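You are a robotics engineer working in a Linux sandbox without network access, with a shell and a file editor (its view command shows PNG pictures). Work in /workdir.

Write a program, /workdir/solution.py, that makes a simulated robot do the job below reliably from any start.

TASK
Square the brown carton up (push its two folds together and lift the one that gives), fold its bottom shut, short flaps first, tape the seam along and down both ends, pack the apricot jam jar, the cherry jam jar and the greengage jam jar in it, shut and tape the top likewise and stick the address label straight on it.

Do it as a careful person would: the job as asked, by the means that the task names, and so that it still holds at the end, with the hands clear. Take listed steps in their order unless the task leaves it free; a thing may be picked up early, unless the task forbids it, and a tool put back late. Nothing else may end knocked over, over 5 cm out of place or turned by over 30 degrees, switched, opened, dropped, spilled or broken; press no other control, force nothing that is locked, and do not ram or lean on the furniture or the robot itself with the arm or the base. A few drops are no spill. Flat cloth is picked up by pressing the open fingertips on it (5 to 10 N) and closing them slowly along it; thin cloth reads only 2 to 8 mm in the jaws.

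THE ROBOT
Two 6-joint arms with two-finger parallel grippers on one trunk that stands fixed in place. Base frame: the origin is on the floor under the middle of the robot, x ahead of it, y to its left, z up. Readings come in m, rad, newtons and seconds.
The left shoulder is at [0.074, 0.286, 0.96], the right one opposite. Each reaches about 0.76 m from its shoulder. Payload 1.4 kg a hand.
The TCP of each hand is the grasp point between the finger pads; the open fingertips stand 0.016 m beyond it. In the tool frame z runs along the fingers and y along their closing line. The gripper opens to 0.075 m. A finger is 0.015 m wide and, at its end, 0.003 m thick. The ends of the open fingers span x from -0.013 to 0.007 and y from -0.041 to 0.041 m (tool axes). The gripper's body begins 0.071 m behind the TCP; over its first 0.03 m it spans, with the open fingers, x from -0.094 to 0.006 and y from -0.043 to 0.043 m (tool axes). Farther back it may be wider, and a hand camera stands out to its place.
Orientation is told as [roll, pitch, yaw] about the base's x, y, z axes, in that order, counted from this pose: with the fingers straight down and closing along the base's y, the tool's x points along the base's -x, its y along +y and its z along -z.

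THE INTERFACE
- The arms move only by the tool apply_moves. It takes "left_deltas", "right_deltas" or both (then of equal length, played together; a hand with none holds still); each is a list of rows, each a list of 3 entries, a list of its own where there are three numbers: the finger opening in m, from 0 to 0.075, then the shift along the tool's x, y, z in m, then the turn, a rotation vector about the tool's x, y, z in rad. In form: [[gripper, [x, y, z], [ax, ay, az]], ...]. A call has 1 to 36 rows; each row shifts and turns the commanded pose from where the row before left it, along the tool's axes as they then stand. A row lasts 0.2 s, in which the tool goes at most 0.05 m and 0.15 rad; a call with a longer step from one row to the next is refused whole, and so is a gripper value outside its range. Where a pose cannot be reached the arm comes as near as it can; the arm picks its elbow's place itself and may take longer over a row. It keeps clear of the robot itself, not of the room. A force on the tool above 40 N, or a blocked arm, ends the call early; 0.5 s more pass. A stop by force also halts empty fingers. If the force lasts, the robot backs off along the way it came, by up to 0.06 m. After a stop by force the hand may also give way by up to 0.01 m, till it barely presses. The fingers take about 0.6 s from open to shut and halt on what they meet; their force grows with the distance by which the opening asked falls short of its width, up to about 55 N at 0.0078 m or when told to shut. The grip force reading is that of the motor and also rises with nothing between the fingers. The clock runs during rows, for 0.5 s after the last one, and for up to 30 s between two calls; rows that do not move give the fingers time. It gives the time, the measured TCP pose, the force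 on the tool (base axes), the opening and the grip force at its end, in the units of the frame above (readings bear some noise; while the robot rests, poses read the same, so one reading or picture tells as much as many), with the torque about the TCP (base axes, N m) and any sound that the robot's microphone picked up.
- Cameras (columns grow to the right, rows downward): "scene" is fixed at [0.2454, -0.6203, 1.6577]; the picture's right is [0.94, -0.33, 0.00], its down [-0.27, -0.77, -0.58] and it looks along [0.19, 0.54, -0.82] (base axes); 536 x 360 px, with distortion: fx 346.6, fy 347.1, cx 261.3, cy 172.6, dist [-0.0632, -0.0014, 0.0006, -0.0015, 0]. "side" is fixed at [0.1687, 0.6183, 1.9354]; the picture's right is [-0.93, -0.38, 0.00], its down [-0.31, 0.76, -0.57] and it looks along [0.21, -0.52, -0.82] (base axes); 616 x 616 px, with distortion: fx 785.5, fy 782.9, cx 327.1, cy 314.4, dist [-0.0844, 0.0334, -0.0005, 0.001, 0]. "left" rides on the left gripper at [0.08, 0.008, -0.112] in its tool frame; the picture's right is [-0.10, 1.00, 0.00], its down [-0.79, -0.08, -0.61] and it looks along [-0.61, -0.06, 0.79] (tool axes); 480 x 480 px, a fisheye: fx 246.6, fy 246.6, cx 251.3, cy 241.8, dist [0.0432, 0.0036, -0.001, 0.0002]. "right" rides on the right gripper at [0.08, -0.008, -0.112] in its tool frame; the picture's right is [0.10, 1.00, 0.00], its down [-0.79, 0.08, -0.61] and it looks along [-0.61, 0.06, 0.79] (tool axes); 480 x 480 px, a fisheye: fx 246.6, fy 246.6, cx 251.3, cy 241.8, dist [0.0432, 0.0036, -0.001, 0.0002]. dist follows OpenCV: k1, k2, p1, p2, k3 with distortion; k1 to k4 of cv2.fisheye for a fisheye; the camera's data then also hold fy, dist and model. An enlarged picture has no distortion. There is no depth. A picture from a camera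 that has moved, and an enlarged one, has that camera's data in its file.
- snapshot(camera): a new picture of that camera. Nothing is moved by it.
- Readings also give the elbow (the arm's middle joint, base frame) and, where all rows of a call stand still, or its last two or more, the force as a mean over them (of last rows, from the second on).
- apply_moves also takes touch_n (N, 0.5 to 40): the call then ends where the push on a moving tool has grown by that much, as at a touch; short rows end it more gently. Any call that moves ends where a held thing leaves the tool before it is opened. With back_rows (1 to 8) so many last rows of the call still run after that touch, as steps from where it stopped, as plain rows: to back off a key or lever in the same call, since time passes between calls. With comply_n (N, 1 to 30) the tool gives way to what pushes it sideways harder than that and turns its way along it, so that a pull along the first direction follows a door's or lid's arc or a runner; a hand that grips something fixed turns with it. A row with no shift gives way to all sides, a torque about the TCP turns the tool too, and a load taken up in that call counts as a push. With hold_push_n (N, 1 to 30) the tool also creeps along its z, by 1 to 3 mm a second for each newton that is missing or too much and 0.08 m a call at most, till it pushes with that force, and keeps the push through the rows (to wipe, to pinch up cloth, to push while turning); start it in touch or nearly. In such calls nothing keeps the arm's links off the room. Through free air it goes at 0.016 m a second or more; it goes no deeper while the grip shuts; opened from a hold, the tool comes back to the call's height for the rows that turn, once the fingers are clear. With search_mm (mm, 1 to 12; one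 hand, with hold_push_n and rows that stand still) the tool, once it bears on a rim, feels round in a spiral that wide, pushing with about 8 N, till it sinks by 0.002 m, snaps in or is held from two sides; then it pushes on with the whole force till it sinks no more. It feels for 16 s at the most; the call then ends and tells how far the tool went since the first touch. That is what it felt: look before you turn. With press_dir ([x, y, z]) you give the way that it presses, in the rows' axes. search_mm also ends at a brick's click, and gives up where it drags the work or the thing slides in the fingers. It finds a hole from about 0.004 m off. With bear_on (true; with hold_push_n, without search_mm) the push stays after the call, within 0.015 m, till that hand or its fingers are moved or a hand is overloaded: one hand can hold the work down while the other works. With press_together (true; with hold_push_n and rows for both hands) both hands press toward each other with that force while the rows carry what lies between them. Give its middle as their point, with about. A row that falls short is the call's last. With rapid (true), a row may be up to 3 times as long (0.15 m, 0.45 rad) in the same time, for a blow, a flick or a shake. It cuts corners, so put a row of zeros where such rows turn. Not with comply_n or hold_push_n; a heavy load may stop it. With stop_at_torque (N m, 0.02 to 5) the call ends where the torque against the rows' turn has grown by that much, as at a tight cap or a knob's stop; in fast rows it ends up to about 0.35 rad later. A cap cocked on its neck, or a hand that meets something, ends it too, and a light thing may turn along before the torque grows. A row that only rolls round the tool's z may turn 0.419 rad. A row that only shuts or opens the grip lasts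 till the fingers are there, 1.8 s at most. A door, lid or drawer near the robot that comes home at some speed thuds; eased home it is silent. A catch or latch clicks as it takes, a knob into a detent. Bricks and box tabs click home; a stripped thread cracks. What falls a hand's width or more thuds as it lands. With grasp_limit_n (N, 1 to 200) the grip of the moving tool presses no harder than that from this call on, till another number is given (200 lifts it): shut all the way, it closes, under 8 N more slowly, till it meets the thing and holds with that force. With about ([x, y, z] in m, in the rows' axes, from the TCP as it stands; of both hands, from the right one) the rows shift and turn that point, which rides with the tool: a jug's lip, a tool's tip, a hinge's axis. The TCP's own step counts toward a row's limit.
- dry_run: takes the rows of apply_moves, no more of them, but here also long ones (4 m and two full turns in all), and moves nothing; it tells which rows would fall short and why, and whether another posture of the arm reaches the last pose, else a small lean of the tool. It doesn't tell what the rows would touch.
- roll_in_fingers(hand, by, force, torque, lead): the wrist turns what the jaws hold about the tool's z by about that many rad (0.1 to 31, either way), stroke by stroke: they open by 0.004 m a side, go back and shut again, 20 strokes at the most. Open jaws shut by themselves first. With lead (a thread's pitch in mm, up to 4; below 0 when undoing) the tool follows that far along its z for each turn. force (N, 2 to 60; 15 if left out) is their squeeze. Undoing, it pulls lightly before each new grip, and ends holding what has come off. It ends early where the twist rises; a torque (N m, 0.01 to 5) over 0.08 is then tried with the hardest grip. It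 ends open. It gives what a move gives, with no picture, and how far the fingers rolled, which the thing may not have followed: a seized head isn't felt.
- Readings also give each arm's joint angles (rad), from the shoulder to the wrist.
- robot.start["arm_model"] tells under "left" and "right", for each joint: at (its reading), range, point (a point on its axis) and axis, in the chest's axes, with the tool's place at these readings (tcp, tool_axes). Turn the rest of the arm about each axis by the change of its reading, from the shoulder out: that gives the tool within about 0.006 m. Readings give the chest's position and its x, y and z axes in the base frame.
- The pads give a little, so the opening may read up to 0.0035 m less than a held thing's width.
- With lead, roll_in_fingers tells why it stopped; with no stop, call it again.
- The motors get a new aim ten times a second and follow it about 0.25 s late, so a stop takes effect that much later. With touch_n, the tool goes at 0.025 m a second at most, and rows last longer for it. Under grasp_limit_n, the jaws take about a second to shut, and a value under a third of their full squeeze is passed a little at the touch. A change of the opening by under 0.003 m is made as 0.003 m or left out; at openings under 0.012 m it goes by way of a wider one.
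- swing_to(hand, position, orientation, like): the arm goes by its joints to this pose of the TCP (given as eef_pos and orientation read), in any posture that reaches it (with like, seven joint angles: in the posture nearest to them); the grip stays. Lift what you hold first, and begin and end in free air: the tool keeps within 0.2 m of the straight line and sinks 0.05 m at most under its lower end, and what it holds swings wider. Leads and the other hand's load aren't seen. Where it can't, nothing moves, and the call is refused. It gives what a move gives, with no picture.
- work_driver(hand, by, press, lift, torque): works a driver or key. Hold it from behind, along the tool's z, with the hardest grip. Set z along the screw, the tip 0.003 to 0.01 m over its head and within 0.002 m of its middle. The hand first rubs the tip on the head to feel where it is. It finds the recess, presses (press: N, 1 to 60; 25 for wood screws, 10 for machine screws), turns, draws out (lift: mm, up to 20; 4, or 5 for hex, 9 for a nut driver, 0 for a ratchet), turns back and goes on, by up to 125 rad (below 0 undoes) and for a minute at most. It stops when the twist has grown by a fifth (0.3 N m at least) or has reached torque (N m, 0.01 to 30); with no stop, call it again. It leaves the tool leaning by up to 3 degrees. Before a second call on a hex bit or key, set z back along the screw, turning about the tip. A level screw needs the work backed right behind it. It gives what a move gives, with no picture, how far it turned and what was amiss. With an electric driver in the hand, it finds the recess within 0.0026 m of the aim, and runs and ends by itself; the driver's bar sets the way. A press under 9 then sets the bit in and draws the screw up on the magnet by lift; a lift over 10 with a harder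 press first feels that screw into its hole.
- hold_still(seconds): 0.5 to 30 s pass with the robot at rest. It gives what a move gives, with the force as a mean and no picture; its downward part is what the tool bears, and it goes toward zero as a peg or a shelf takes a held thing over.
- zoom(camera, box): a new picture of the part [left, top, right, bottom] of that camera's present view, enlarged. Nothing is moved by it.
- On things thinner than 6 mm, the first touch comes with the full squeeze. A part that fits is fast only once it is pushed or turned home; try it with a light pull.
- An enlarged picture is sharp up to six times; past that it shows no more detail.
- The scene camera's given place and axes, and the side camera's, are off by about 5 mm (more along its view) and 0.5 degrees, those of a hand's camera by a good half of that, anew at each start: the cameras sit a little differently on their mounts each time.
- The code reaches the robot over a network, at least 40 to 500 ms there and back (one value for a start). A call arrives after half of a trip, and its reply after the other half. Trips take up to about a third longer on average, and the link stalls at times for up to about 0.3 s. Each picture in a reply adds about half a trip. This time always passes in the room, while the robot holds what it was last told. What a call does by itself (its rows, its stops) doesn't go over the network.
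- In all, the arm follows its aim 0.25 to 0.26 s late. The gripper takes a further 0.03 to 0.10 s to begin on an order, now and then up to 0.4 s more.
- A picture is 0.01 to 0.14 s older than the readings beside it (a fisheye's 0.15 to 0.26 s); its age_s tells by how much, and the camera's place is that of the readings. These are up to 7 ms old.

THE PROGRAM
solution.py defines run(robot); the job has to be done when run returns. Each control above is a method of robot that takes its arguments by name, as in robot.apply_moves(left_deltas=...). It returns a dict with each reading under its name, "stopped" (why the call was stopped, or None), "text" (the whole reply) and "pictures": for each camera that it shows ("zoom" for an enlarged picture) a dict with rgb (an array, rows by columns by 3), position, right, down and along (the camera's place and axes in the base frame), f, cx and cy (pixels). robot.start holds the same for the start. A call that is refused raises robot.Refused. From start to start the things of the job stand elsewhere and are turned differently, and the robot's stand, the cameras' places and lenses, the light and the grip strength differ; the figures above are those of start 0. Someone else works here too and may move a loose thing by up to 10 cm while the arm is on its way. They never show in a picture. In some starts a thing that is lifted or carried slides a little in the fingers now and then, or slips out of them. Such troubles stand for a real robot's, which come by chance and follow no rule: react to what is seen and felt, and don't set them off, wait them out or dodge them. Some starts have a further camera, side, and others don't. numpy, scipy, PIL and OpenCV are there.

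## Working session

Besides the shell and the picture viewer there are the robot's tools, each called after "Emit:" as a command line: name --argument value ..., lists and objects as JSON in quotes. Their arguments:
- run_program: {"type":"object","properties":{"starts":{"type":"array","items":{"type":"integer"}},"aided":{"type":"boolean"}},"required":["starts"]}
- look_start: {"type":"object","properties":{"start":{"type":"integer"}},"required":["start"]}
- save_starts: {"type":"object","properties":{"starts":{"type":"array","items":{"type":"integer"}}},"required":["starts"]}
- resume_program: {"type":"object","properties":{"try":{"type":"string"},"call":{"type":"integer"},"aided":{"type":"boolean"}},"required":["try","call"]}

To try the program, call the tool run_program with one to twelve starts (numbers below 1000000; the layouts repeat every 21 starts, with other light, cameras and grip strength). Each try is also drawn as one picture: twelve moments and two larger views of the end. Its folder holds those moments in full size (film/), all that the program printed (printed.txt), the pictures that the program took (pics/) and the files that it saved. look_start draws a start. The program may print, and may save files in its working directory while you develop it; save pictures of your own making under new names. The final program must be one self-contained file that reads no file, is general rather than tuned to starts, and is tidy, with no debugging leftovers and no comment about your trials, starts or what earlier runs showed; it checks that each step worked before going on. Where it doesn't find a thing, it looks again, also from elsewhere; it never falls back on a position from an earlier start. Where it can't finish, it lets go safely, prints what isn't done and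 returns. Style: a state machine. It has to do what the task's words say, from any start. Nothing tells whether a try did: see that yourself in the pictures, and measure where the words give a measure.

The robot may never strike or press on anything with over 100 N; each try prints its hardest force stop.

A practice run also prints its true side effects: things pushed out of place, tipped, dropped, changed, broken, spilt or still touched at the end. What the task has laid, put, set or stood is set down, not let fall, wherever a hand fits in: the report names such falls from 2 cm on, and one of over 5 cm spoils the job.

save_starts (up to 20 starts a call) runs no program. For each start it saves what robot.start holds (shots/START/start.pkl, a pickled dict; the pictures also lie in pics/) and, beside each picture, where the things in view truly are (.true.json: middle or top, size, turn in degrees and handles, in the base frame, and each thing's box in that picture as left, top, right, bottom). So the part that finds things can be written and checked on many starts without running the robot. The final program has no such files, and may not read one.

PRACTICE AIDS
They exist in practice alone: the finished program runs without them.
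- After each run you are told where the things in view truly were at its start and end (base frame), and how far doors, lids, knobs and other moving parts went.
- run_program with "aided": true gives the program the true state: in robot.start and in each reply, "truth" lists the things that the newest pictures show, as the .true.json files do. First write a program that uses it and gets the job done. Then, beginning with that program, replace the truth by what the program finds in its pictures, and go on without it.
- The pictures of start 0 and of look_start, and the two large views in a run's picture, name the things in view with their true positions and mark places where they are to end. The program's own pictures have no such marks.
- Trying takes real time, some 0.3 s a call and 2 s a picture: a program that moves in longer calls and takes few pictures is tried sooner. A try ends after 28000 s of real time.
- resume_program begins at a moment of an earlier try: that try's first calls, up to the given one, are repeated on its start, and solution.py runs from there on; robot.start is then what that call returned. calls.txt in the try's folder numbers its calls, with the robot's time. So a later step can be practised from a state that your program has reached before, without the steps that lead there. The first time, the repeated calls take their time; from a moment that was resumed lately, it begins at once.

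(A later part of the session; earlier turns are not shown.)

```bash
cd /workdir/dev; cat kin.py motion.py shapes.py main.py
```

```text
import math, time
import numpy as np
import cv2
from scipy.linalg import block_diag
from scipy.sparse import coo_matrix
from scipy.sparse.csgraph import connected_components
from scipy.spatial.transform import Rotation as Rot

def vec(*a): return np.array(a, float)
def unit(v):
    v = np.asarray(v, float); return v / (np.linalg.norm(v) + 1e-12)
def norm(v): return float(np.linalg.norm(v))
def rotv(v): return Rot.from_rotvec(v).as_matrix()
def logr(R): return Rot.from_matrix(R).as_rotvec()
def rx(a): return rotv([a, 0, 0])
def ry(a): return rotv([0, a, 0])
def rz(a): return rotv([0, 0, a])
rad = math.radians
deg = math.degrees
X, Y, Z = np.eye(3)
DOWN = np.diag([-1., 1, -1])
def from_rpy(o): return Rot.from_euler('xyz', o).as_matrix() @ DOWN
def to_rpy(R): return Rot.from_matrix(R @ DOWN).as_euler('xyz')
def frame(z, x=None, y=None):
    z = unit(z)
    if x is not None:
        x = unit(np.asarray(x, float) - np.dot(x, z) * z); y = np.cross(z, x)
    else:
        y = unit(np.asarray(y, float) - np.dot(y, z) * z); x = np.cross(y, z)
    return np.column_stack([x, y, z])

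BASE = {'left': vec(.06, .3, .96), 'right': vec(.06, -.3, .96)}
LO = vec(-2.58, -1.535, .035, -1.535, .035, -2.059)
HI = vec(3.01, 2.059, 3.054, 1.535, 3.106, 2.059)
UP, FORE, BEND, L4, L5, OFF = .264, .2523, .2403, .074, .167, .044
ZEROS = {'left': np.zeros(6), 'right': np.zeros(6)}
def ik(hand, p, R):
    sg = 1 if hand == 'right' else -1
    w = p - OFF * R[:, 0] - L5 * R[:, 2] - BASE[hand]
    az = math.atan2(w[1], w[0])
    f, l = vec(math.cos(az), math.sin(az), 0), vec(-math.sin(az), math.cos(az), 0)
    z = R[:, 2]
    pitch = math.atan2(z @ f, z[2]) % (2 * math.pi)
    side = math.asin(np.clip(z @ l, -1, 1))
    a5 = -math.cos(pitch) * f + math.sin(pitch) * Z
    roll = math.atan2(np.cross(-a5, R[:, 0]) @ z, -a5 @ R[:, 0])
    r, h = w @ f - .02 - L4 * math.sin(pitch), w[2] - L4 * math.cos(pitch)
    d = math.hypot(r, h)
    c = (d * d - UP * UP - FORE * FORE) / (2 * UP * FORE)
    e = math.acos(np.clip(c, -1, 1))
    q2 = math.atan2(r, h) - math.atan2(FORE * math.sin(e), UP + FORE * math.cos(e))
    q3 = e + BEND
    q = vec(sg * az, q2, q3, pitch - q2 - q3, math.pi / 2 - sg * side, sg * roll)
    return q - ZEROS[hand], UP + FORE - d
HAND_BALLS = np.array([[-.08, -.029, -.086, .022], [-.08, .029, -.086, .022], [-.008, -.029, -.086, .022], [-.008, .029, -.086, .022],
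                       [-.07, -.05, -.06, .026], [-.07, .05, -.06, .026], [.08, 0, -.112, .025], [-.044, 0, -.115, .034],
                       [-.044, 0, -.167, .036]])
def trunk_gap(p, R):
    balls = p + HAND_BALLS[:, :3] @ R.T
    chest = np.hypot(np.maximum(balls[:, 0] - .162, 0), np.maximum(balls[:, 2] - .852, 0))
    post = np.hypot(np.maximum(np.hypot(balls[:, 0] - .06, np.abs(balls[:, 1]) - .3) - .057, 0), np.maximum(balls[:, 2] - .99, 0))
    return np.min(np.minimum(chest, post) - HAND_BALLS[:, 3])
def margin(hand, p, R):
    q, slack = ik(hand, p, R)
    return min(np.min(q - LO), np.min(HI - q), slack * 8, trunk_gap(p, R) * 8)
ARM_BALLS = np.array([
    [0, -7, 0, 5, 9], [0, -4, 34, -16, 21], [0, -4, -34, -16, 21], [0, -78, 45, -65, 19], [0, -78, -45, -65, 19], [0, -10, 36, -60, 27],
    [0, -10, -36, -60, 27], [0, -60, 0, -92, 37], [0, 86, 0, -122, 14], [0, 25, 0, -124, 12], [0, -44, 0, -161, 34],
    [1, 0, 0, -67, 48], [1, 16, 0, -36, 30], [1, -51, 0, -33, 33], [1, 20, 0, 5, 22], [1, -71, 0, -1, 33],
    [2, 0, 0, 0, 46], [2, -7, 0, -66, 43], [2, -4, 0, -121, 34], [2, -5, 0, -189, 48], [2, 10, 0, -254, 57]])
def arm_gap(left, right):
    """The room between the two arms at these poses, the hands' room from each other left out."""
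    link, centres = ARM_BALLS[:, 0], []
    for hand, (p, R) in ('left', left), ('right', right):
        _, elbow, knuckle, wrist = fk(hand, ik(hand, p, R)[0])[2]
        side = np.cross(Z, wrist - BASE[hand])
        origins = np.array([p, wrist, knuckle])
        axes = np.array([R, frame(wrist - knuckle, y=side), frame(knuckle - elbow, y=side)])
        centres.append(origins[link] + np.einsum('nij,nj->ni', axes[link], ARM_BALLS[:, 1:4] / 1000))
    gaps = np.linalg.norm(centres[0][:, None] - centres[1], axis=2) - (ARM_BALLS[:, 4:] + ARM_BALLS[:, 4]) / 1000
    in_hand = np.arange(len(link)) < 10
    return gaps[~(in_hand[:, None] & in_hand)].min()
def fk(hand, q):
    sg, q = 1 if hand == 'right' else -1, q + ZEROS[hand]
    az = sg * q[0]
    f, l = vec(math.cos(az), math.sin(az), 0), vec(-math.sin(az), math.cos(az), 0)
    d = lambda a: math.sin(a) * f + math.cos(a) * Z
    sh = BASE[hand] + .02 * f
    el = sh + UP * d(q[1]); j4 = el + FORE * d(q[1] + q[2] - BEND)
    pitch = q[1] + q[2] + q[3]
    w = j4 + L4 * d(pitch)
    side = -sg * (q[4] - math.pi / 2)
    z = math.cos(side) * d(pitch) + math.sin(side) * l
    a5 = -math.cos(pitch) * f + math.sin(pitch) * Z
    R = frame(z, x=rotv(z * sg * q[5]) @ -a5)
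    return w + L5 * z + OFF * R[:, 0], R, [sh, el, j4, w]
def twists(hand, q, point):
    """How a point that rides with the tool moves, and how the tool turns, with each joint."""
    p, R, _ = fk(hand, q)
    moved = [fk(hand, q + step)[:2] for step in np.eye(6) * 1e-4]
    return np.column_stack([np.r_[p2 + R2 @ R.T @ (point - p) - point, logr(R2 @ R.T)] for p2, R2 in moved]) / 1e-4


def fisheye(angle, k):
    square = angle * angle
    return angle * (1 + square * (k[0] + square * (k[1] + square * (k[2] + square * k[3]))))


def project(picture, points):
    """The pixels at which these points show."""
    x, y, z = np.moveaxis((points - picture['position']) @ picture['axes'], -1, 0)
    k = picture['dist']
    if picture.get('model') == 'fisheye':
        r = np.hypot(x, y) + 1e-12
        scale = fisheye(np.arctan2(r, z), k) / r
        u, v = x * scale, y * scale
    else:
        u, v = np.clip(x / z, -1.5, 1.5), np.clip(y / z, -1.5, 1.5)
        r2 = u * u + v * v
        scale = 1 + r2 * (k[0] + r2 * (k[1] + r2 * k[4]))
        u, v = u * scale + 2 * k[2] * u * v + k[3] * (r2 + 2 * u * u), v * scale + k[2] * (r2 + 2 * v * v) + 2 * k[3] * u * v
    return np.stack([picture['cx'] + picture['f'] * u, picture['cy'] + picture['fy'] * v], -1)


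def rays_of(picture, pixels):
    """The ways in which these pixels look, in the camera's axes."""
    flat = (pixels - [picture['cx'], picture['cy']]) / [picture['f'], picture['fy']]
    if picture.get('model') == 'fisheye':
        r, angles = np.hypot(*flat.T) + 1e-9, np.linspace(0, 1.6, 400)
        angle = np.interp(r, fisheye(angles, picture['dist']), angles)
        return np.column_stack([flat * (np.sin(angle) / r)[:, None], np.cos(angle)])
    rays = np.column_stack([cv2.undistortPoints(flat[:, None], np.eye(3), picture['dist'])[:, 0], np.ones(len(flat))])
    return rays / np.linalg.norm(rays, axis=1, keepdims=True)

HANDS = ('left', 'right')
DEAD_BAND = vec(.007, .021, .017, .018, .017, .014)
SAG = vec(0, 0, .003, 0, 0, 0)
STIFFNESS = vec(80, 80, 80, 10, 10, 10)
MOST_LEAD = .098
TIP = vec(-.003, 0, .016)
NONE = np.zeros(3)


class Aim:
    """Where a point of the tool is to be, how the tool is turned, and the force it is to exert there."""
    def __init__(self, p, R, grip=None, force=NONE, point=NONE, by_joints=False):
        self.p, self.R, self.grip = np.array(p, float), R, grip
        self.force, self.point, self.by_joints = np.array(force, float), np.array(point, float), by_joints

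    @property
    def tcp(self):
        return self.p - self.R @ self.point

    def at(self, point):
        return self.tcp + self.R @ point

    def but(self, shift=NONE, **changes):
        fields = dict(p=self.p, R=self.R, grip=self.grip, force=self.force, point=self.point)
        if 'point' in changes:
            fields['p'] = self.at(changes['point'])
        fields.update(changes)
        fields['p'] = fields['p'] + shift
        return Aim(**fields)

    def toward(self, other, t, hand):
        force = self.force + (other.force - self.force) * t
        grip = self.grip if other.grip is None else other.grip
        if other.by_joints:
            q0, q1 = ik(hand, self.tcp, self.R)[0], ik(hand, other.tcp, other.R)[0]
            p, R, _ = fk(hand, q0 + (q1 - q0) * t)
            return Aim(p + R @ other.point, R, grip, force, other.point)
        p0 = self.at(other.point)
        return Aim(p0 + (other.p - p0) * t, self.R @ rotv(logr(self.R.T @ other.R) * t), grip, force, other.point)


class Arm:
    """Turns aims into commands that make up for the joints' friction and softness."""
    def __init__(self, hand, reading):
        self.hand = hand
        self.read(reading)
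        self.aim = Aim(self.p, self.R, min(self.width, .075))
        self.sent = self.raw
        self.q_aim = self.q
        self.lag, self.trim = np.zeros(6), np.zeros(6)
        self.load = None

    def read(self, reading):
        self.raw = vec(*reading[self.hand + '_eef_pos']), from_rpy(reading[self.hand + '_orientation'])
        self.force, self.width = vec(*reading[self.hand + '_contact_force']), reading[self.hand + '_grip_width']
        self.q = ik(self.hand, *self.raw)[0] + ZEROS[self.hand]
        self.p, self.R, _ = fk(self.hand, self.q)

    def set_zeros(self, zeros):
        ZEROS[self.hand] = zeros
        self.p, self.R, _ = fk(self.hand, self.q)
        self.aim = Aim(*fk(self.hand, self.q_aim)[:2], self.aim.grip)

    def at(self, point):
        return self.p + self.R @ point

    def miss(self):
        return self.at(self.aim.point) - self.aim.p

    def command(self, aim):
        q = ik(self.hand, aim.tcp, aim.R)[0]
        self.lag = np.clip(self.lag + (q - self.q_aim) / .003, -1, 1)
        self.aim, self.q_aim = aim, q
        torque = np.zeros(6)
        if aim.force.any():
            torque += twists(self.hand, q, aim.p)[:3].T @ aim.force
        if self.load is not None:
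            weight, centre = self.load
            torque += twists(self.hand, q, aim.at(centre))[:3].T @ (Z * weight)
        lead = DEAD_BAND * self.lag - SAG + self.trim + torque / STIFFNESS
        lead *= min(1, MOST_LEAD / (norm(fk(self.hand, q + lead)[0] - aim.tcp) + 1e-6))
        return fk(self.hand, np.clip(q + lead, SEND_LO, SEND_HI) - ZEROS[self.hand])[:2]

    def row_to(self, pose, grip):
        (p0, R0), self.sent = self.sent, pose
        return [float(np.clip(grip, 0, .075)), (R0.T @ (pose[0] - p0)).tolist(), logr(R0.T @ pose[1]).tolist()]

    def rebase(self, poses, why):
        """After a stop the command is the measured pose, or lies on the path as far along as the tool got."""
        best = None
        if 'measured' in why:
            best, poses = (0, self.raw), []
        for (p0, R0), (p1, R1) in zip(poses, poses[1:]):
            for t in np.linspace(0, 1, 11):
                p, R = p0 + (p1 - p0) * t, R0 @ rotv(logr(R0.T @ R1) * t)
                miss = norm(p - self.raw[0]) + .1 * norm(logr(R.T @ self.raw[1]))
                if best is None or miss < best[0]:
                    best = miss, (p, R)
        self.sent = best[1]
        self.aim, self.q_aim = Aim(self.p, self.R, self.aim.grip), self.q


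SEND_LO, SEND_HI = LO + vec(.01, .01, .3, .008, .01, .01), HI - .008


class Body:
    """Both arms."""
    def __init__(self, robot):
        self.robot = robot
        self.arms = {hand: Arm(hand, robot.start) for hand in HANDS}
        self.left, self.right = self.arms['left'], self.arms['right']
        self.heard = ''

    def call(self, name, **args):
        reply = getattr(self.robot, name)(**args)
        self.heard += ''.join(line for line in reply['text'].split('\n') if line.startswith('heard'))
        if 'left_eef_pos' in reply:
            for arm in self.arms.values():
                arm.read(reply)
        return reply

    def move(self, speed=.18, rest=0, options=None, **ways):
        """Plays lists of aims, both hands in step; tells why the robot stopped, if it did."""
        ways = {hand: [way] if isinstance(way, Aim) else list(way) for hand, way in ways.items() if way is not None}
        count = max(len(way) for way in ways.values())
        self.heard = ''
        knots = {hand: [self.arms[hand].aim] for hand in ways}
        lengths = []
        for k in range(count):
            length = 0.
            for hand, way in ways.items():
                a = knots[hand][-1]
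                goal = way[min(k, len(way) - 1)]
                b = goal.but(grip=a.grip if goal.grip is None else goal.grip, by_joints=goal.by_joints)
                knots[hand].append(b)
                middle = a.toward(b, .5, hand)
                length = max(length, norm(middle.tcp - a.tcp) + norm(b.tcp - middle.tcp), norm(logr(a.R.T @ b.R)) / 3.3,
                             norm(b.force - a.force) / 300, .02 * speed if b.grip != a.grip else 0)
            lengths.append(max(length, 1e-4))
        marks = np.concatenate([[0], np.cumsum(lengths)])
        rows = max(1, math.ceil(marks[-1] / (.2 * speed) + .7))
        pace = np.minimum(1, .55 * np.minimum(np.arange(1, rows + 1), np.arange(rows, 0, -1) * .8))
        poses = {hand: [self.arms[hand].sent] for hand in ways}
        grips = {hand: [] for hand in ways}
        for s in list(np.cumsum(pace) / pace.sum() * marks[-1]) + [marks[-1]] * rest:
            k = min(int(np.searchsorted(marks, s - 1e-9)), count) - 1
            t = min(1., (s - marks[k]) / lengths[k])
            aims = {hand: knots[hand][k].toward(knots[hand][k + 1], t, hand) for hand in ways}
            new = {hand: self.arms[hand].command(aims[hand]) for hand in ways}
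            old = {hand: poses[hand][-1] for hand in ways}
            parts = max(1, *(math.ceil(max(norm(new[h][0] - old[h][0]) / .0495, norm(logr(old[h][1].T @ new[h][1])) / .149)) for h in ways))
            for hand in ways:
                (p0, R0), (p1, R1) = old[hand], new[hand]
                for i in range(1, parts + 1):
                    poses[hand].append((p0 + (p1 - p0) * i / parts, R0 @ rotv(logr(R0.T @ R1) * i / parts)))
                    grips[hand].append(aims[hand].grip)
        total = len(next(iter(grips.values())))
        size = math.ceil(total / math.ceil(total / 36))
        for first in range(0, total, size):
            args = {hand + '_deltas': [self.arms[hand].row_to(pose, grip) for pose, grip in
                                       zip(poses[hand][first + 1:first + size + 1], grips[hand][first:])] for hand in ways}
            reply = self.call('apply_moves', **args, **(options or {}))
            if reply['stopped']:
                for hand in HANDS if 'measured' in reply['stopped'] else ways:
                    self.arms[hand].rebase(poses.get(hand, [])[first:first + size + 1], reply['stopped'])
                return reply['stopped']
            if 'out of reach' in reply['text']:
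                for hand in ways:
                    if hand + ' hand out of reach' in reply['text']:
                        self.arms[hand].rebase([], 'measured')
                return 'out of reach'
        return None

    def swing(self, hand, aim):
        """Goes by the joints through free air; this also puts the command on a known pose."""
        arm = self.arms[hand]
        arm.trim = np.zeros(6)
        p, R = arm.command(aim.but(grip=arm.aim.grip))
        self.call('swing_to', hand=hand, position=p.tolist(), orientation=to_rpy(R).tolist())
        arm.sent = (p, R)

    def settle(self, *hands, tries=2, within=.002):
        """Trims the commands until the hands, in free air, read as aimed."""
        for _ in range(tries):
            off = [self.arms[hand] for hand in hands
                   if norm(self.arms[hand].at(self.arms[hand].aim.point) - self.arms[hand].aim.p) > within
                   or norm(logr(self.arms[hand].R.T @ self.arms[hand].aim.R)) > 6 * within]
            if not off:
                return
            for arm in off:
                error = arm.q_aim - arm.q
                big = np.abs(error) > .003
                turned = big & (error * arm.lag < 0)
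                arm.trim += np.where(big & (turned | (np.abs(arm.lag) > .9)), .8 * error, 0)
                arm.lag = np.where(big, np.sign(error), arm.lag)
            self.move(rest=1, **{arm.hand: arm.aim for arm in off})


TABLE = .74
LONG, WIDE, FLAP = .107, .077, .076
SEAM_ON_FLAPS, SEAM_ON_BOTTOM = .174, .1
SIDES = NEAR, FAR, LEFT, RIGHT = (-1, 0), (1, 0), (0, 1), (0, -1)
WORK_YAW = rad(-30)


class Flat:
    """The flat carton: s runs from its left fold to its right one, d from its middle toward the robot."""
    def __init__(self, fold, yaw):
        self.fold, self.yaw = vec(fold[0], fold[1], TABLE), yaw
        self.Q = rz(yaw)
        self.e, self.n = -self.Q[:, 1], -self.Q[:, 0]

    def at(self, s, d, z=0.):
        return self.fold + self.e * s + self.n * d + Z * z


class Box:
    """The standing carton: s runs along the seam away from the robot, t to the left of it, h up from the seam."""
    def __init__(self, centre, yaw, seam, skew=0., angles=(0, 0, 0, 0)):
        self.centre, self.yaw, self.seam, self.skew = vec(centre[0], centre[1], TABLE), yaw, seam, skew
        self.angles = tuple(angles)
        self.Q = rz(yaw)
        self.e, self.w = self.Q[:, 0], self.Q[:, 1]

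    def at(self, s, t, h=0.):
        return self.centre + self.e * s + self.w * t + Z * (self.seam + h)

    def way(self, s, t, h):
        return self.Q @ vec(s, t, h)

    def flap(self, s, t, angle):
        """The flap on the side (s, t), folded in by that many degrees: its hinge, the way up it, and its outward normal."""
        side, a = self.way(s, t, 0), rad(angle)
        hinge = self.at(s * (LONG - .002), t * (WIDE - .002), -.008 if s else -.004)
        return hinge, Z * math.cos(a) - side * math.sin(a), side * math.cos(a) + Z * math.sin(a)


def pad(opening, side):
    """The end of one finger's pad, in the tool's axes."""
    return vec(-.003, side * opening / 2, .016)


def first_in_reach(options, aims_of, least=.08):
    """The first option whose aims keep the joints off their ends, else the one that comes nearest to that."""
    best = None
    for option in options:
        room = min(margin(hand, aim.tcp, aim.R) for hand, aim in aims_of(option))
        if room >= least:
            return option
        if best is None or room > best[0]:
            best = room, option
    return best[1]


def leaning(hand, aim, axis, least=0.):
    """The aim with the tool turned about that axis, by the least angle that brings it well into reach."""
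    aims = [aim.but(R=rotv(axis * angle) @ aim.R) for angle in np.arange(least, least + 1, .025)]
    return first_in_reach(aims, lambda option: [(hand, option)])


class Trouble(Exception):
    """A step that could not be done."""
```

```bash
cd /workdir/dev; cat job1.py job2.py
```

```text
JARS, JAR_TOP, JAR_LOAD = ('apricot jam jar', 'cherry jam jar', 'greengage jam jar'), .812, (1.5, TIP)
LOOKOUTS = np.array([[.39, -.9, 2.47, .6, 1.69, -1.41], [-.58, -.35, 2.02, 1.14, .83, -1.63], [-.27, .9, .97, 1.25, .65, -.37],
                     [-.07, .2, 2.4, -.45, .77, 1.29], [.22, -.26, 2.15, .55, 1.36, .4]])
SKEW, HELD_AT = .1, .235
ROLLER, GUN_LOAD = vec(.1965, .0333, -.004), (4., vec(.09, -.02, 0))


class Job(Body):
    def __init__(self, robot):
        super().__init__(robot)
        self.attempts, self.mounts = {}, {}
        self.fixed = [camera for camera in robot.start['pictures'] if camera not in HANDS]
        self.end, self.seam, self.packed = 'bottom', SEAM_ON_FLAPS, 0

    def attempt(self, what, most):
        """Counts the attempts at a step, from 0, and gives up after the last."""
        count = self.attempts[what] = self.attempts.get(what, -1) + 1
        if count >= most:
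            raise Trouble('could not ' + what)
        return count

    def park(self, *hands):
        aims = {hand: Aim(vec(.24, .46 if hand == 'left' else -.46, 1.02), DOWN, by_joints=True) for hand in hands}
        self.move(speed=.3, **aims)

    def picture(self, camera):
        picture = self.call('snapshot', camera=camera)['pictures'][camera]
        picture = {**picture, 'camera': camera, 'q': self.arms[camera].q if camera in HANDS else None,
                   'axes': np.column_stack([picture['right'], picture['down'], picture['along']])}
        picture = corrected(picture, np.zeros(6), self.mounts.get(camera, np.zeros(6)))
        return unblocked(picture, [(arm.p, arm.R, arm.width) for arm in self.arms.values()])

    def peering(self, hand, box):
        """A pose in which that hand's camera has the whole carton in view: the left from its near end, the right from its side."""
        if hand == 'left':
            aim = Aim(box.at(-.1, 0, .14), frame(-Z, x=-box.e), .075)
            return leaning(hand, aim, -box.w, .6).but(by_joints=True)
        aim = Aim(box.at(.02, -.12, .125), frame(-Z, x=-box.w), .075)
        return leaning(hand, aim, box.e, .6).but(by_joints=True)

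    def peer(self, box, *hands):
        box = Box(box.centre, box.yaw, self.seam)
        self.move(speed=.3, **{hand: self.peering(hand, box) for hand in hands})
        for hand in hands:
            self.picture(hand)

    def calibrate(self):
        """Looks at the table from several postures, to learn how the hands and cameras truly lie."""
        self.park(*HANDS)
        pictures = [self.picture(camera) for camera in self.fixed]
        for posture in LOOKOUTS:
            self.move(speed=.3, rest=1, **{hand: Aim(*fk(hand, posture)[:2], .075, by_joints=True) for hand in HANDS})
            pictures += [self.picture(hand) for hand in HANDS]
        zeros, self.mounts, agreeing = calibration(pictures)
        print('calibration', {k: np.round(zeros[k] * 1e3) for k in HANDS}, {k: np.round(v * 1e3) for k, v in self.mounts.items()}, agreeing)
        for hand in HANDS:
            self.arms[hand].set_zeros(zeros[hand])
        return 'survey'

    def survey(self):
        self.park(*HANDS)
        for camera in self.robot.start['pictures']:
            self.picture(camera)
        self.find_scene()
        return 'pry'

    def pry(self):
        """Slides a finger under the upper bottom flap of the flat carton, against the other hand, and pinches it."""
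        attempt = self.attempt('open the flat carton', 6)
        flat = self.find_flat()
        opening, tip = .06, vec(-.003, .033, .016)
        push = unit(-flat.n - flat.e * .48)

        def hook(s, d, z, tilt, force=NONE):
            return Aim(flat.at(s, d, z), flat.Q @ rz(SKEW) @ ry(-tilt) @ rz(math.pi / 2) @ DOWN, opening, force, tip)

        def pin(z, force=NONE):
            return Aim(flat.at(.125, -.105, z), rz(-.6) @ ry(-.8) @ rz(1.25) @ DOWN, 0, force, TIP)

        low = first_in_reach(np.arange(.95, .6, -.05), lambda tilt: [('right', hook(.275, .146, -.005, tilt))])
        self.move(left=pin(.13).but(by_joints=True), right=hook(.265, .13, .15, low).but(by_joints=True), speed=.25)
        self.picture('right')
        self.move(left=pin(.04), right=hook(.265, .1, .03, low), speed=.2)
        self.settle('left', 'right')
        self.picture('left'); self.picture('right')
        self.move(left=pin(.008, -Z * 2), right=hook(.265, .1, .006, low, -Z * 2), speed=.05)
        self.show('down')
        level = self.right.at(tip)[2] - .005 + (0, -.003, .003, 0, -.006, .006)[attempt] - TABLE
        self.move(left=pin(.008, -Z * 6), right=[hook(.27, .11, level + .022, low), hook(.275, .146, level + .016, low),
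                                                     hook(.275, .144, level, low)], speed=.07)
        self.settle('right', within=.0015)
        self.show('hover')
        for s, d, z, tilt, force in (.26, .11, -.002, low, 0), (.26, .11, .012, low + .05, 1.2), (.258, .102, .07, 1.02, 2), \
                                    (.248, .079, .06, 1.02, 3.2):
            stopped = self.move(right=hook(s, d, level + z, tilt, push * force + Z * (z > .01) * .5),
                                left=pin(.008, -Z * 6 - push * force / 2), speed=.05)
            self.show('in', 'right'); self.depth()
            if stopped:
                break
        else:
            self.move(right=self.right.aim.but(point=TIP, grip=0, shift=self.right.R[:, 1] * .03), rest=3)
            self.depth(); self.angles(); self.show('shut')
            if .001 < self.right.width < .0055:
                return 'square'
        self.move(left=pin(.06), right=[hook(.26, .09, .025, low), hook(.26, .14, .025, low), hook(.26, .14, .12, low)], speed=.08)
        self.park(*HANDS)
        return 'pry'

    def hanging(self, place, yaw, tilt):
        """The right hand with the carton hanging from it, and the carton's axes: along, up its flaps, across."""
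        Q = rz(yaw) @ ry(math.pi / 2 - tilt)
        aim = Aim(place, Q @ rz(SKEW) @ ry(-math.pi / 2) @ rz(math.pi / 2) @ DOWN, 0, point=TIP)
        return aim, Q @ -Y, Q @ -X, Q @ Z

    def square(self):
        """Lifts the carton by its flap and pushes the free fold toward the held one, well past square."""
        place = vec(.42, self.spot.centre[1] + .04, 1.02)

        def door(angle, force, gap=.007, yaw=.35):
            hold, e, d, w = self.hanging(place, yaw, tilt)
            a = rad(angle)
            along, out = -math.cos(a) * e - math.sin(a) * w, math.cos(a) * w - math.sin(a) * e
            touch = place - e * (HELD_AT - .15) - d * .06 + w * .008 + along * .12 + out * gap
            lean = np.interp(angle, [0, 70], [.3, 1.1])
            return dict(left=Aim(touch, frame(-d - lean * out, x=along), 0, -out * force, TIP),
                        right=hold.but(point=hold.R.T @ (touch - hold.tcp), force=out * force * .9))

        tilt = .45
        for tilt in np.arange(.45, .8, .05):
            if all(margin(hand, aim.tcp, aim.R) > .08 for angle in (0, 60, 130) for hand, aim in door(angle, 0).items()):
                break
        held = self.right.aim.but(force=NONE, p=self.right.at(TIP))
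        start = door(0, 0, .045)
        self.move(left=self.left.aim.but(vec(-.02, .05, .12), force=NONE), right=held.but(vec(-.01, .02, .05)), speed=.12)
        aside = start['left'].but(Z * .05, R=ry(-.25) @ start['left'].R)
        self.move(left=aside.but(Y * .1, by_joints=True), speed=.25)
        self.move(right=[self.hanging(place + vec(-.01, 0, -.07), .3, .9)[0], self.hanging(place, .35, tilt)[0]], speed=.15)
        self.move(left=[aside, start['left']], right=start['right'], speed=.15)
        self.picture('left'); self.angles('hang')
        for angles in [(2, 1), (20, 3.5), (40, 3.5), (60, 3), (80, 2.5), (100, 2), (116, 2), (134, 2)],:
            way = [door(*step) for step in angles]
            self.move(speed=.1, rest=12, **{hand: [aims[hand] for aims in way] for hand in HANDS})
            self.angles('door')
        way = [door(100, 0), door(70, 0, .03)]
        self.move(speed=.12, **{hand: [aims[hand] for aims in way] for hand in HANDS})
        self.picture('left'); self.angles('sprung')
        return 'stand'

    def stand(self):
        """Sets the carton down on its top flaps, on one edge first, and eases it over onto the other."""
        box = self.spot
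        yaw = box.yaw + math.pi / 2

        def grip_at(tilt):
            return box.centre + box.e * (HELD_AT - .255) + box.w * (.074 - .206 * math.sin(tilt) + .148 * math.cos(tilt) - .148) \
                + Z * (.206 * math.cos(tilt) + .148 * math.sin(tilt))

        tilt = first_in_reach(np.arange(.2, .52, .03), lambda t: [('right', self.hanging(grip_at(t) + Z * .01, yaw, t)[0])], .04)
        down = self.hanging(grip_at(tilt), yaw, tilt)[0]
        self.move(left=self.left.aim.but(vec(0, .12, .05), force=NONE), speed=.2)
        self.park('left')
        self.move(right=[self.hanging(down.p + Z * .035, yaw, tilt + .1)[0], down.but(Z * .003)], speed=.13)
        self.show('down', 'right'); self.angles(f'tilt {tilt:.2f}')
        opening = .035
        finger = pad(opening, np.sign(down.R[:, 1] @ box.w))
        way = [Aim(grip_at(tilt * k) + Z * .012 * (1 - k) + box.w * .008 * (1 - k), self.hanging(NONE, yaw, tilt + .35 * (1 - k))[0].R,
                   opening, point=finger) for k in (.7, .35, 0)]
        self.move(right=down.but(Z * .003, grip=.012), rest=1)
        self.move(right=way, speed=.1)
        self.angles('eased')
        self.move(right=[way[-1].but(Z * .055 + box.w * .005, R=rotv(box.e * .12) @ way[-1].R), way[-1].but(Z * .095 - box.w * .06, R=rotv(box.e * .12) @ way[-1].R)], speed=.12)
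        self.park('right')
        self.picture('scene'); self.angles('stands')
        return 'fold_short'

    def fold_short(self):
        """Each hand pushes one short flap in; the right one's open fingers end up holding both."""
        self.attempt('fold the short flaps of the ' + self.end, 3)
        self.peer(self.spot, *HANDS)
        box = self.box = self.find_box()
        offset = np.clip(box.skew * .15, 0, .03)

        def near(angle, force, gap=.004):
            hinge, up, out = box.flap(-1, 0, angle)
            R = frame(rotv(-box.w * np.interp(angle, [0, 45, 90], [.2, .35, 1.1])) @ -Z, x=-box.w)
            opening, t = (.036, -.003 - offset * (1 - angle / 100)) if angle < 80 else (.014, -.039)
            return Aim(hinge + box.way(box.skew * t * (angle == 0), t, 0) + up * np.interp(angle, [48, 92], [.06, .054]) + out * gap, R, opening, -out * force, pad(opening, 1))

        def far(angle, force, gap=.004):
            hinge, up, out = box.flap(1, 0, angle)
            aim = Aim(hinge - box.w * .003 + up * .063 + out * gap, frame(-Z, x=-box.w), .075, -out * force, pad(.075, -1) + X * .005)
            return leaning('right', aim, box.e, .3)

        left, right = near(0, 0, .014), far(0, 0, .014)
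        self.move(left=[leaning('left', left.but(box.way(-.01, 0, .06)), -box.w).but(by_joints=True), left],
                  right=[leaning('right', right.but(box.way(0, -.01, .05)), box.e).but(by_joints=True), right], speed=.25)
        self.settle(*HANDS)
        self.picture('left'); self.picture('right')
        self.move(left=[near(0, .5), near(6, 2)], right=[far(0, .5), far(6, 2)], speed=.08)
        force = 3.5
        for a, b in (16, 13), (32, 26), (48, 40):
            for _ in range(4):
                self.move(left=near(a, force), right=far(b, force), speed=.08)
                self.show(f'{a} {force:.1f}'); self.angles()
                lag = (self.right.miss() - self.left.miss()) @ box.e / 2
                force = np.clip(force + lag * 150, 2, 10)
                if lag < .006:
                    break
        self.move(left=[near(72, 3.5), near(92, 3.5), near(98, 3.5), near(98, 3.5)],
                  right=[far(50, 3), far(60, 3), far(78, 3), far(98, 3)], speed=.08)
        self.show('in'); self.angles()
        away = self.left.aim.but(force=NONE)
        self.move(left=[away.but(box.way(-.015, 0, .015)), away.but(box.way(-.08, 0, .06))], right=self.right.aim.but(force=-Z * 6), speed=.1)
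        self.show('held'); self.angles()
        return 'fold_long'

    def fold_long(self):
        """The left hand pinches each long flap by its corner and turns it in, so that it takes a set."""

        def pinch(side, angle, grip=0, back=0., weight=0.):
            hinge, up, out = self.box.flap(0, side, angle)
            R = frame(self.box.e * math.sin(lean) - up * math.cos(lean), x=-up)
            return Aim(hinge - self.box.e * .077 + up * .042 + out * .002 - R[:, 2] * back, R, grip, -Z * weight, TIP)

        for side in 1, -1:
            for lean in np.arange(1.3, .9, -.05):
                if all(margin('left', aim.tcp, aim.R) > .06 for aim in (pinch(side, 0, back=.055), pinch(side, 73), pinch(side, 44, back=.05))):
                    break
            print('lean', lean)
            self.move(left=pinch(side, 0, .045, .055), speed=.15, rest=1)
            self.picture('left')
            self.box = self.find_box()
            self.move(left=pinch(side, 0, .045, .04), speed=.15)
            self.settle('left')
            self.move(left=pinch(side, 0, .045), speed=.08)
            self.move(left=pinch(side, 0), rest=3)
            self.show('shut', 'left'); self.angles()
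            if self.left.width < .001: raise Trouble('missed the long flap')
            self.move(left=[pinch(side, angle, weight=4) for angle in (5, 20, 36)], speed=.08)
            self.show('36', 'left'); self.angles()
            if side == 1:
                lifted = self.right.aim.but(force=NONE)
                self.move(right=[lifted.but(self.box.way(0, -.01, .02)), leaning('right', lifted.but(self.box.way(0, -.02, .1)), self.box.e)], speed=.12)
            self.move(left=[pinch(side, angle, weight=4) for angle in (54, 73)], speed=.08, rest=15,
                      right=self.peering('right', self.box) if side == 1 else None)
            self.show('72', 'left'); self.angles()
            self.move(left=[pinch(side, 58, weight=2), pinch(side, 44)], speed=.1)
            if norm(self.box.centre - self.taping_spot.centre) > .015 or abs(self.box.yaw - WORK_YAW) > .08:
                self.box = Box(self.taping_spot.centre, WORK_YAW, self.seam)
                self.move(left=pinch(side, 44).but(force=Z * .5), speed=.06)
                self.settle('left')
            self.show('44', 'left'); self.angles()
            self.move(left=pinch(side, 44, .026), rest=1)
            self.move(left=pinch(side, 44, .026, .06), speed=.1)
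            self.angles('let go')
        self.move(left=self.left.aim.but(self.box.way(0, .03, .06)))
        self.move(left=self.peering('left', self.box), speed=.25)
        self.picture('left'); self.picture('right')
        self.park('right')
        return 'fetch_gun'

    def fetch_gun(self):
        """Picks the tape gun up by its handle."""
        self.attempt('pick up the tape gun for the ' + self.end, 3)

        def handle(place, yaw):
            aim = Aim(vec(place[0], place[1], TABLE + .025), frame(-Z, x=rz(yaw) @ X), .06)
            return leaning('right', aim, aim.R[:, 0], .2)

        grip = handle(*locate_gun(self.picture('scene'), vec(.66, -.26), (.6, .4), .002)[1:])
        self.move(right=[leaning('right', grip.but(vec(-.07, 0, .13)), -Y).but(by_joints=True),
                         leaning('right', grip.but(grip.R[:, 2] * -.07), -Y)], speed=.25)
        self.settle('right')
        if not MOCK:
            score, place, yaw = locate_gun(self.picture('right'), grip.p, (.36, .24), .001)
            print('gun', score, place, deg(yaw), 'coarse', grip.p)
            grip = handle(place, yaw)
        self.gun_grip = grip
        self.move(right=grip.but(grip.R[:, 2] * -.04), speed=.1)
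        self.move(right=grip, speed=.07)
        self.move(right=grip.but(grip=0), rest=5)
        self.show('shut', 'right')
        if not MOCK and not .018 < self.right.width < .026: raise Trouble('missed the gun')
        self.right.load = GUN_LOAD
        self.move(right=[leaning('right', grip.but(vec(x, 0, z), grip=0), -Y) for x, z in ((-.01, .04), (-.05, .18))], speed=.12)
        return 'aim_gun'

    def aim_gun(self):
        """Brings the gun to the far end and sees from the near one how far its roller is off the seam's line."""
        self.move(left=self.peering('left', self.box), speed=.25)
        self.settle('left')
        self.picture('left')
        box = self.box = self.find_box()
        gun, self.aside = self.roller, 0.
        self.move(right=[gun(.16, .04, -10).but(-box.w * .04, by_joints=True), gun(.14, -.01, -10)], speed=.2)
        self.settle('right')
        self.picture('left')
        self.aside = self.find_roller()
        self.move(left=self.straddle(.075, .062), right=gun(.14, -.065, -10), speed=.15)
        self.settle(*HANDS)
        self.picture('left')
        return 'tape'

    def roller(self, s, h, lean, force=NONE):
        """The right hand with the gun's roller over the seam's line and its handle leaning that many degrees ahead."""
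        R = rz(self.box.yaw + math.pi / 2) @ rx(-rad(lean)) @ np.column_stack([-Z, Y, X])
        return Aim(self.box.at(s, self.aside, h), R, 0, force, ROLLER)

    def straddle(self, opening, h, down=0):
        """The left hand at the near end, a finger on each long flap."""
        box = self.box
        R = frame(rotv(-box.w * .4) @ -Z, x=-box.e)
        return Aim(box.at(-.078, 0, h), R, opening, -Z * down, TIP + X * .008)

    def tape(self):
        """The left hand holds the long flaps shut while the gun goes up the far end, along the seam and down the near end."""
        box, gun, trim = self.box, self.roller, np.zeros(3)

        def steady(t, h, down=0):
            R = frame(rotv(-box.e * .6) @ -Z, x=-box.e)
            return leaning('left', Aim(box.at(-.015, t, h), R, .05, -Z * down, pad(.05, -1)), -box.w, .4)

        def roll(s, h, lean, push, down):
            aim = gun(s, h, lean, -box.e * push - Z * down)
            self.move(right=aim.but(trim), left=held.but(force=held.force + box.e * push * .7), speed=.05)
            miss = self.right.at(ROLLER) - aim.p
            free = [box.w] + [box.e] * (down > 6) + [Z] * (push < 0)
            trim[:] = np.clip(sum(way * ((trim - .6 * miss) @ way) for way in free), -.02, .02)
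            at = box.Q.T @ (self.right.at(ROLLER) - box.at(0, 0))
            print(f'roll {s:.3f} {h:.3f} {lean} {push} {down} at', np.round(at * 1e3), 'true', self.true_roller(), 'F', np.round(box.Q.T @ self.right.force), self.heard[7:])
            return at

        def lay(back, *steps):
            line = self.aside
            for shift in 0, .009, -.009, .018, -.018:
                self.aside, sounds = line + shift, ''
                for step in [back] * 2 * (shift != 0) + list(steps):
                    at = roll(*step)
                    sounds += self.heard
                if sounds.endswith('rip'):
                    return at
            raise Trouble('the gun lays no tape')

        held = self.straddle(.04, 0, 20)
        for way in [self.straddle(.075, .027, 4)], [self.straddle(.06, .018, 8), self.straddle(.04, .008, 14), held]:
            self.move(left=way, speed=.05)
        self.show('hold', 'left'); self.angles()
        roll(.121, -.068, -10, 1, 0)
        wall = lay((.121, -.066, -10, 1, 0), (.117, -.058, -10, 6, 0), (.117, -.04, -10, 7, 0), (.117, -.016, -10, 6, 0))[0]
        for h in np.arange(-.006, .036, .006):
            if roll(.117, h, -5, 3.2, 0)[0] < wall - .009:
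                break
        roll(.1, .012, 0, 0, 9)
        lay((.095, .012, 0, 0, 2), (.08, .012, 0, 1.2, 9), (.055, .012, 0, 1.2, 9))
        lay((.06, .012, 0, 0, 2), (.027, .012, 0, 1.2, 9))
        lifted = held.but(box.way(-.03, 0, .03), force=NONE)
        self.move(left=[held.but(force=-Z * 3), lifted, lifted.but(box.way(0, .07, .01), R=rotv(-box.e * .5) @ lifted.R),
                        steady(.07, .035), steady(.055, .015)], speed=.15)
        held = steady(.055, 0, 14)
        self.move(left=[steady(.055, 0, 3), held], speed=.06)
        self.show('steady', 'left'); self.angles()
        lay((.03, .012, 0, 0, 2), (-.015, .012, 16, 1.2, 9))
        lay((-.012, .012, 16, 0, 2), (-.05, .012, 36, 1.2, 9))
        level = lay((-.05, .012, 36, 0, 2), (-.072, .012, 54, 1.2, 9), (-.09, .012, 54, 1.2, 7))[2]
        for s in np.arange(-.102, -.15, -.007):
            if roll(s, level + .004, 54, 2, 3)[2] < level - .012:
                break
        roll(-.119, level - .03, 54, -2, 1.2)
        lay((-.121, level - .03, 54, -1, 1.2), (-.117, level - .034, 54, -5, 1.2), (-.117, level - .052, 54, -6, 1.2))
        roll(-.117, level - .066, 54, -6, 1.2)
        for lean in 42, 32, 22:
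            roll(-.117, level - .066, lean, -2, 0)
            if 'snap' in self.heard:
                break
        self.move(right=[gun(-.135, -.05, 28), gun(-.14, .04, 15), gun(-.1, .06, 0).but(-box.w * .05)],
                  left=[steady(.055, 0, 8), steady(.06, .02), steady(.09, .05).but(box.e * -.03)], speed=.12)
        print('left the carton', self.heard)
        self.move(right=gun(.16, .06, 0).but(-box.w * .08, by_joints=True), left=self.peering('left', box), speed=.2)
        self.picture('left')
        return 'return_gun'

    def return_gun(self):
        """Lays the gun down where it was."""
        grip = self.gun_grip.but(grip=0)
        over = leaning('right', grip.but(vec(-.06, 0, .14)), -Y)
        self.move(right=[over.but(by_joints=True), leaning('right', grip.but(Z * .03), -Y)], speed=.2)
        self.move(right=grip.but(Z * .004), speed=.05)
        self.right.load = None
        self.move(right=grip, speed=.05)
        self.show('laid', 'right')
        self.move(right=grip.but(grip=.05), rest=2)
        self.move(right=[grip.but(grip.R[:, 2] * -.05, grip=.05), over.but(grip=.05)], speed=.12)
        self.park('right')
        return 'tip_over' if self.end == 'bottom' else 'label'
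```

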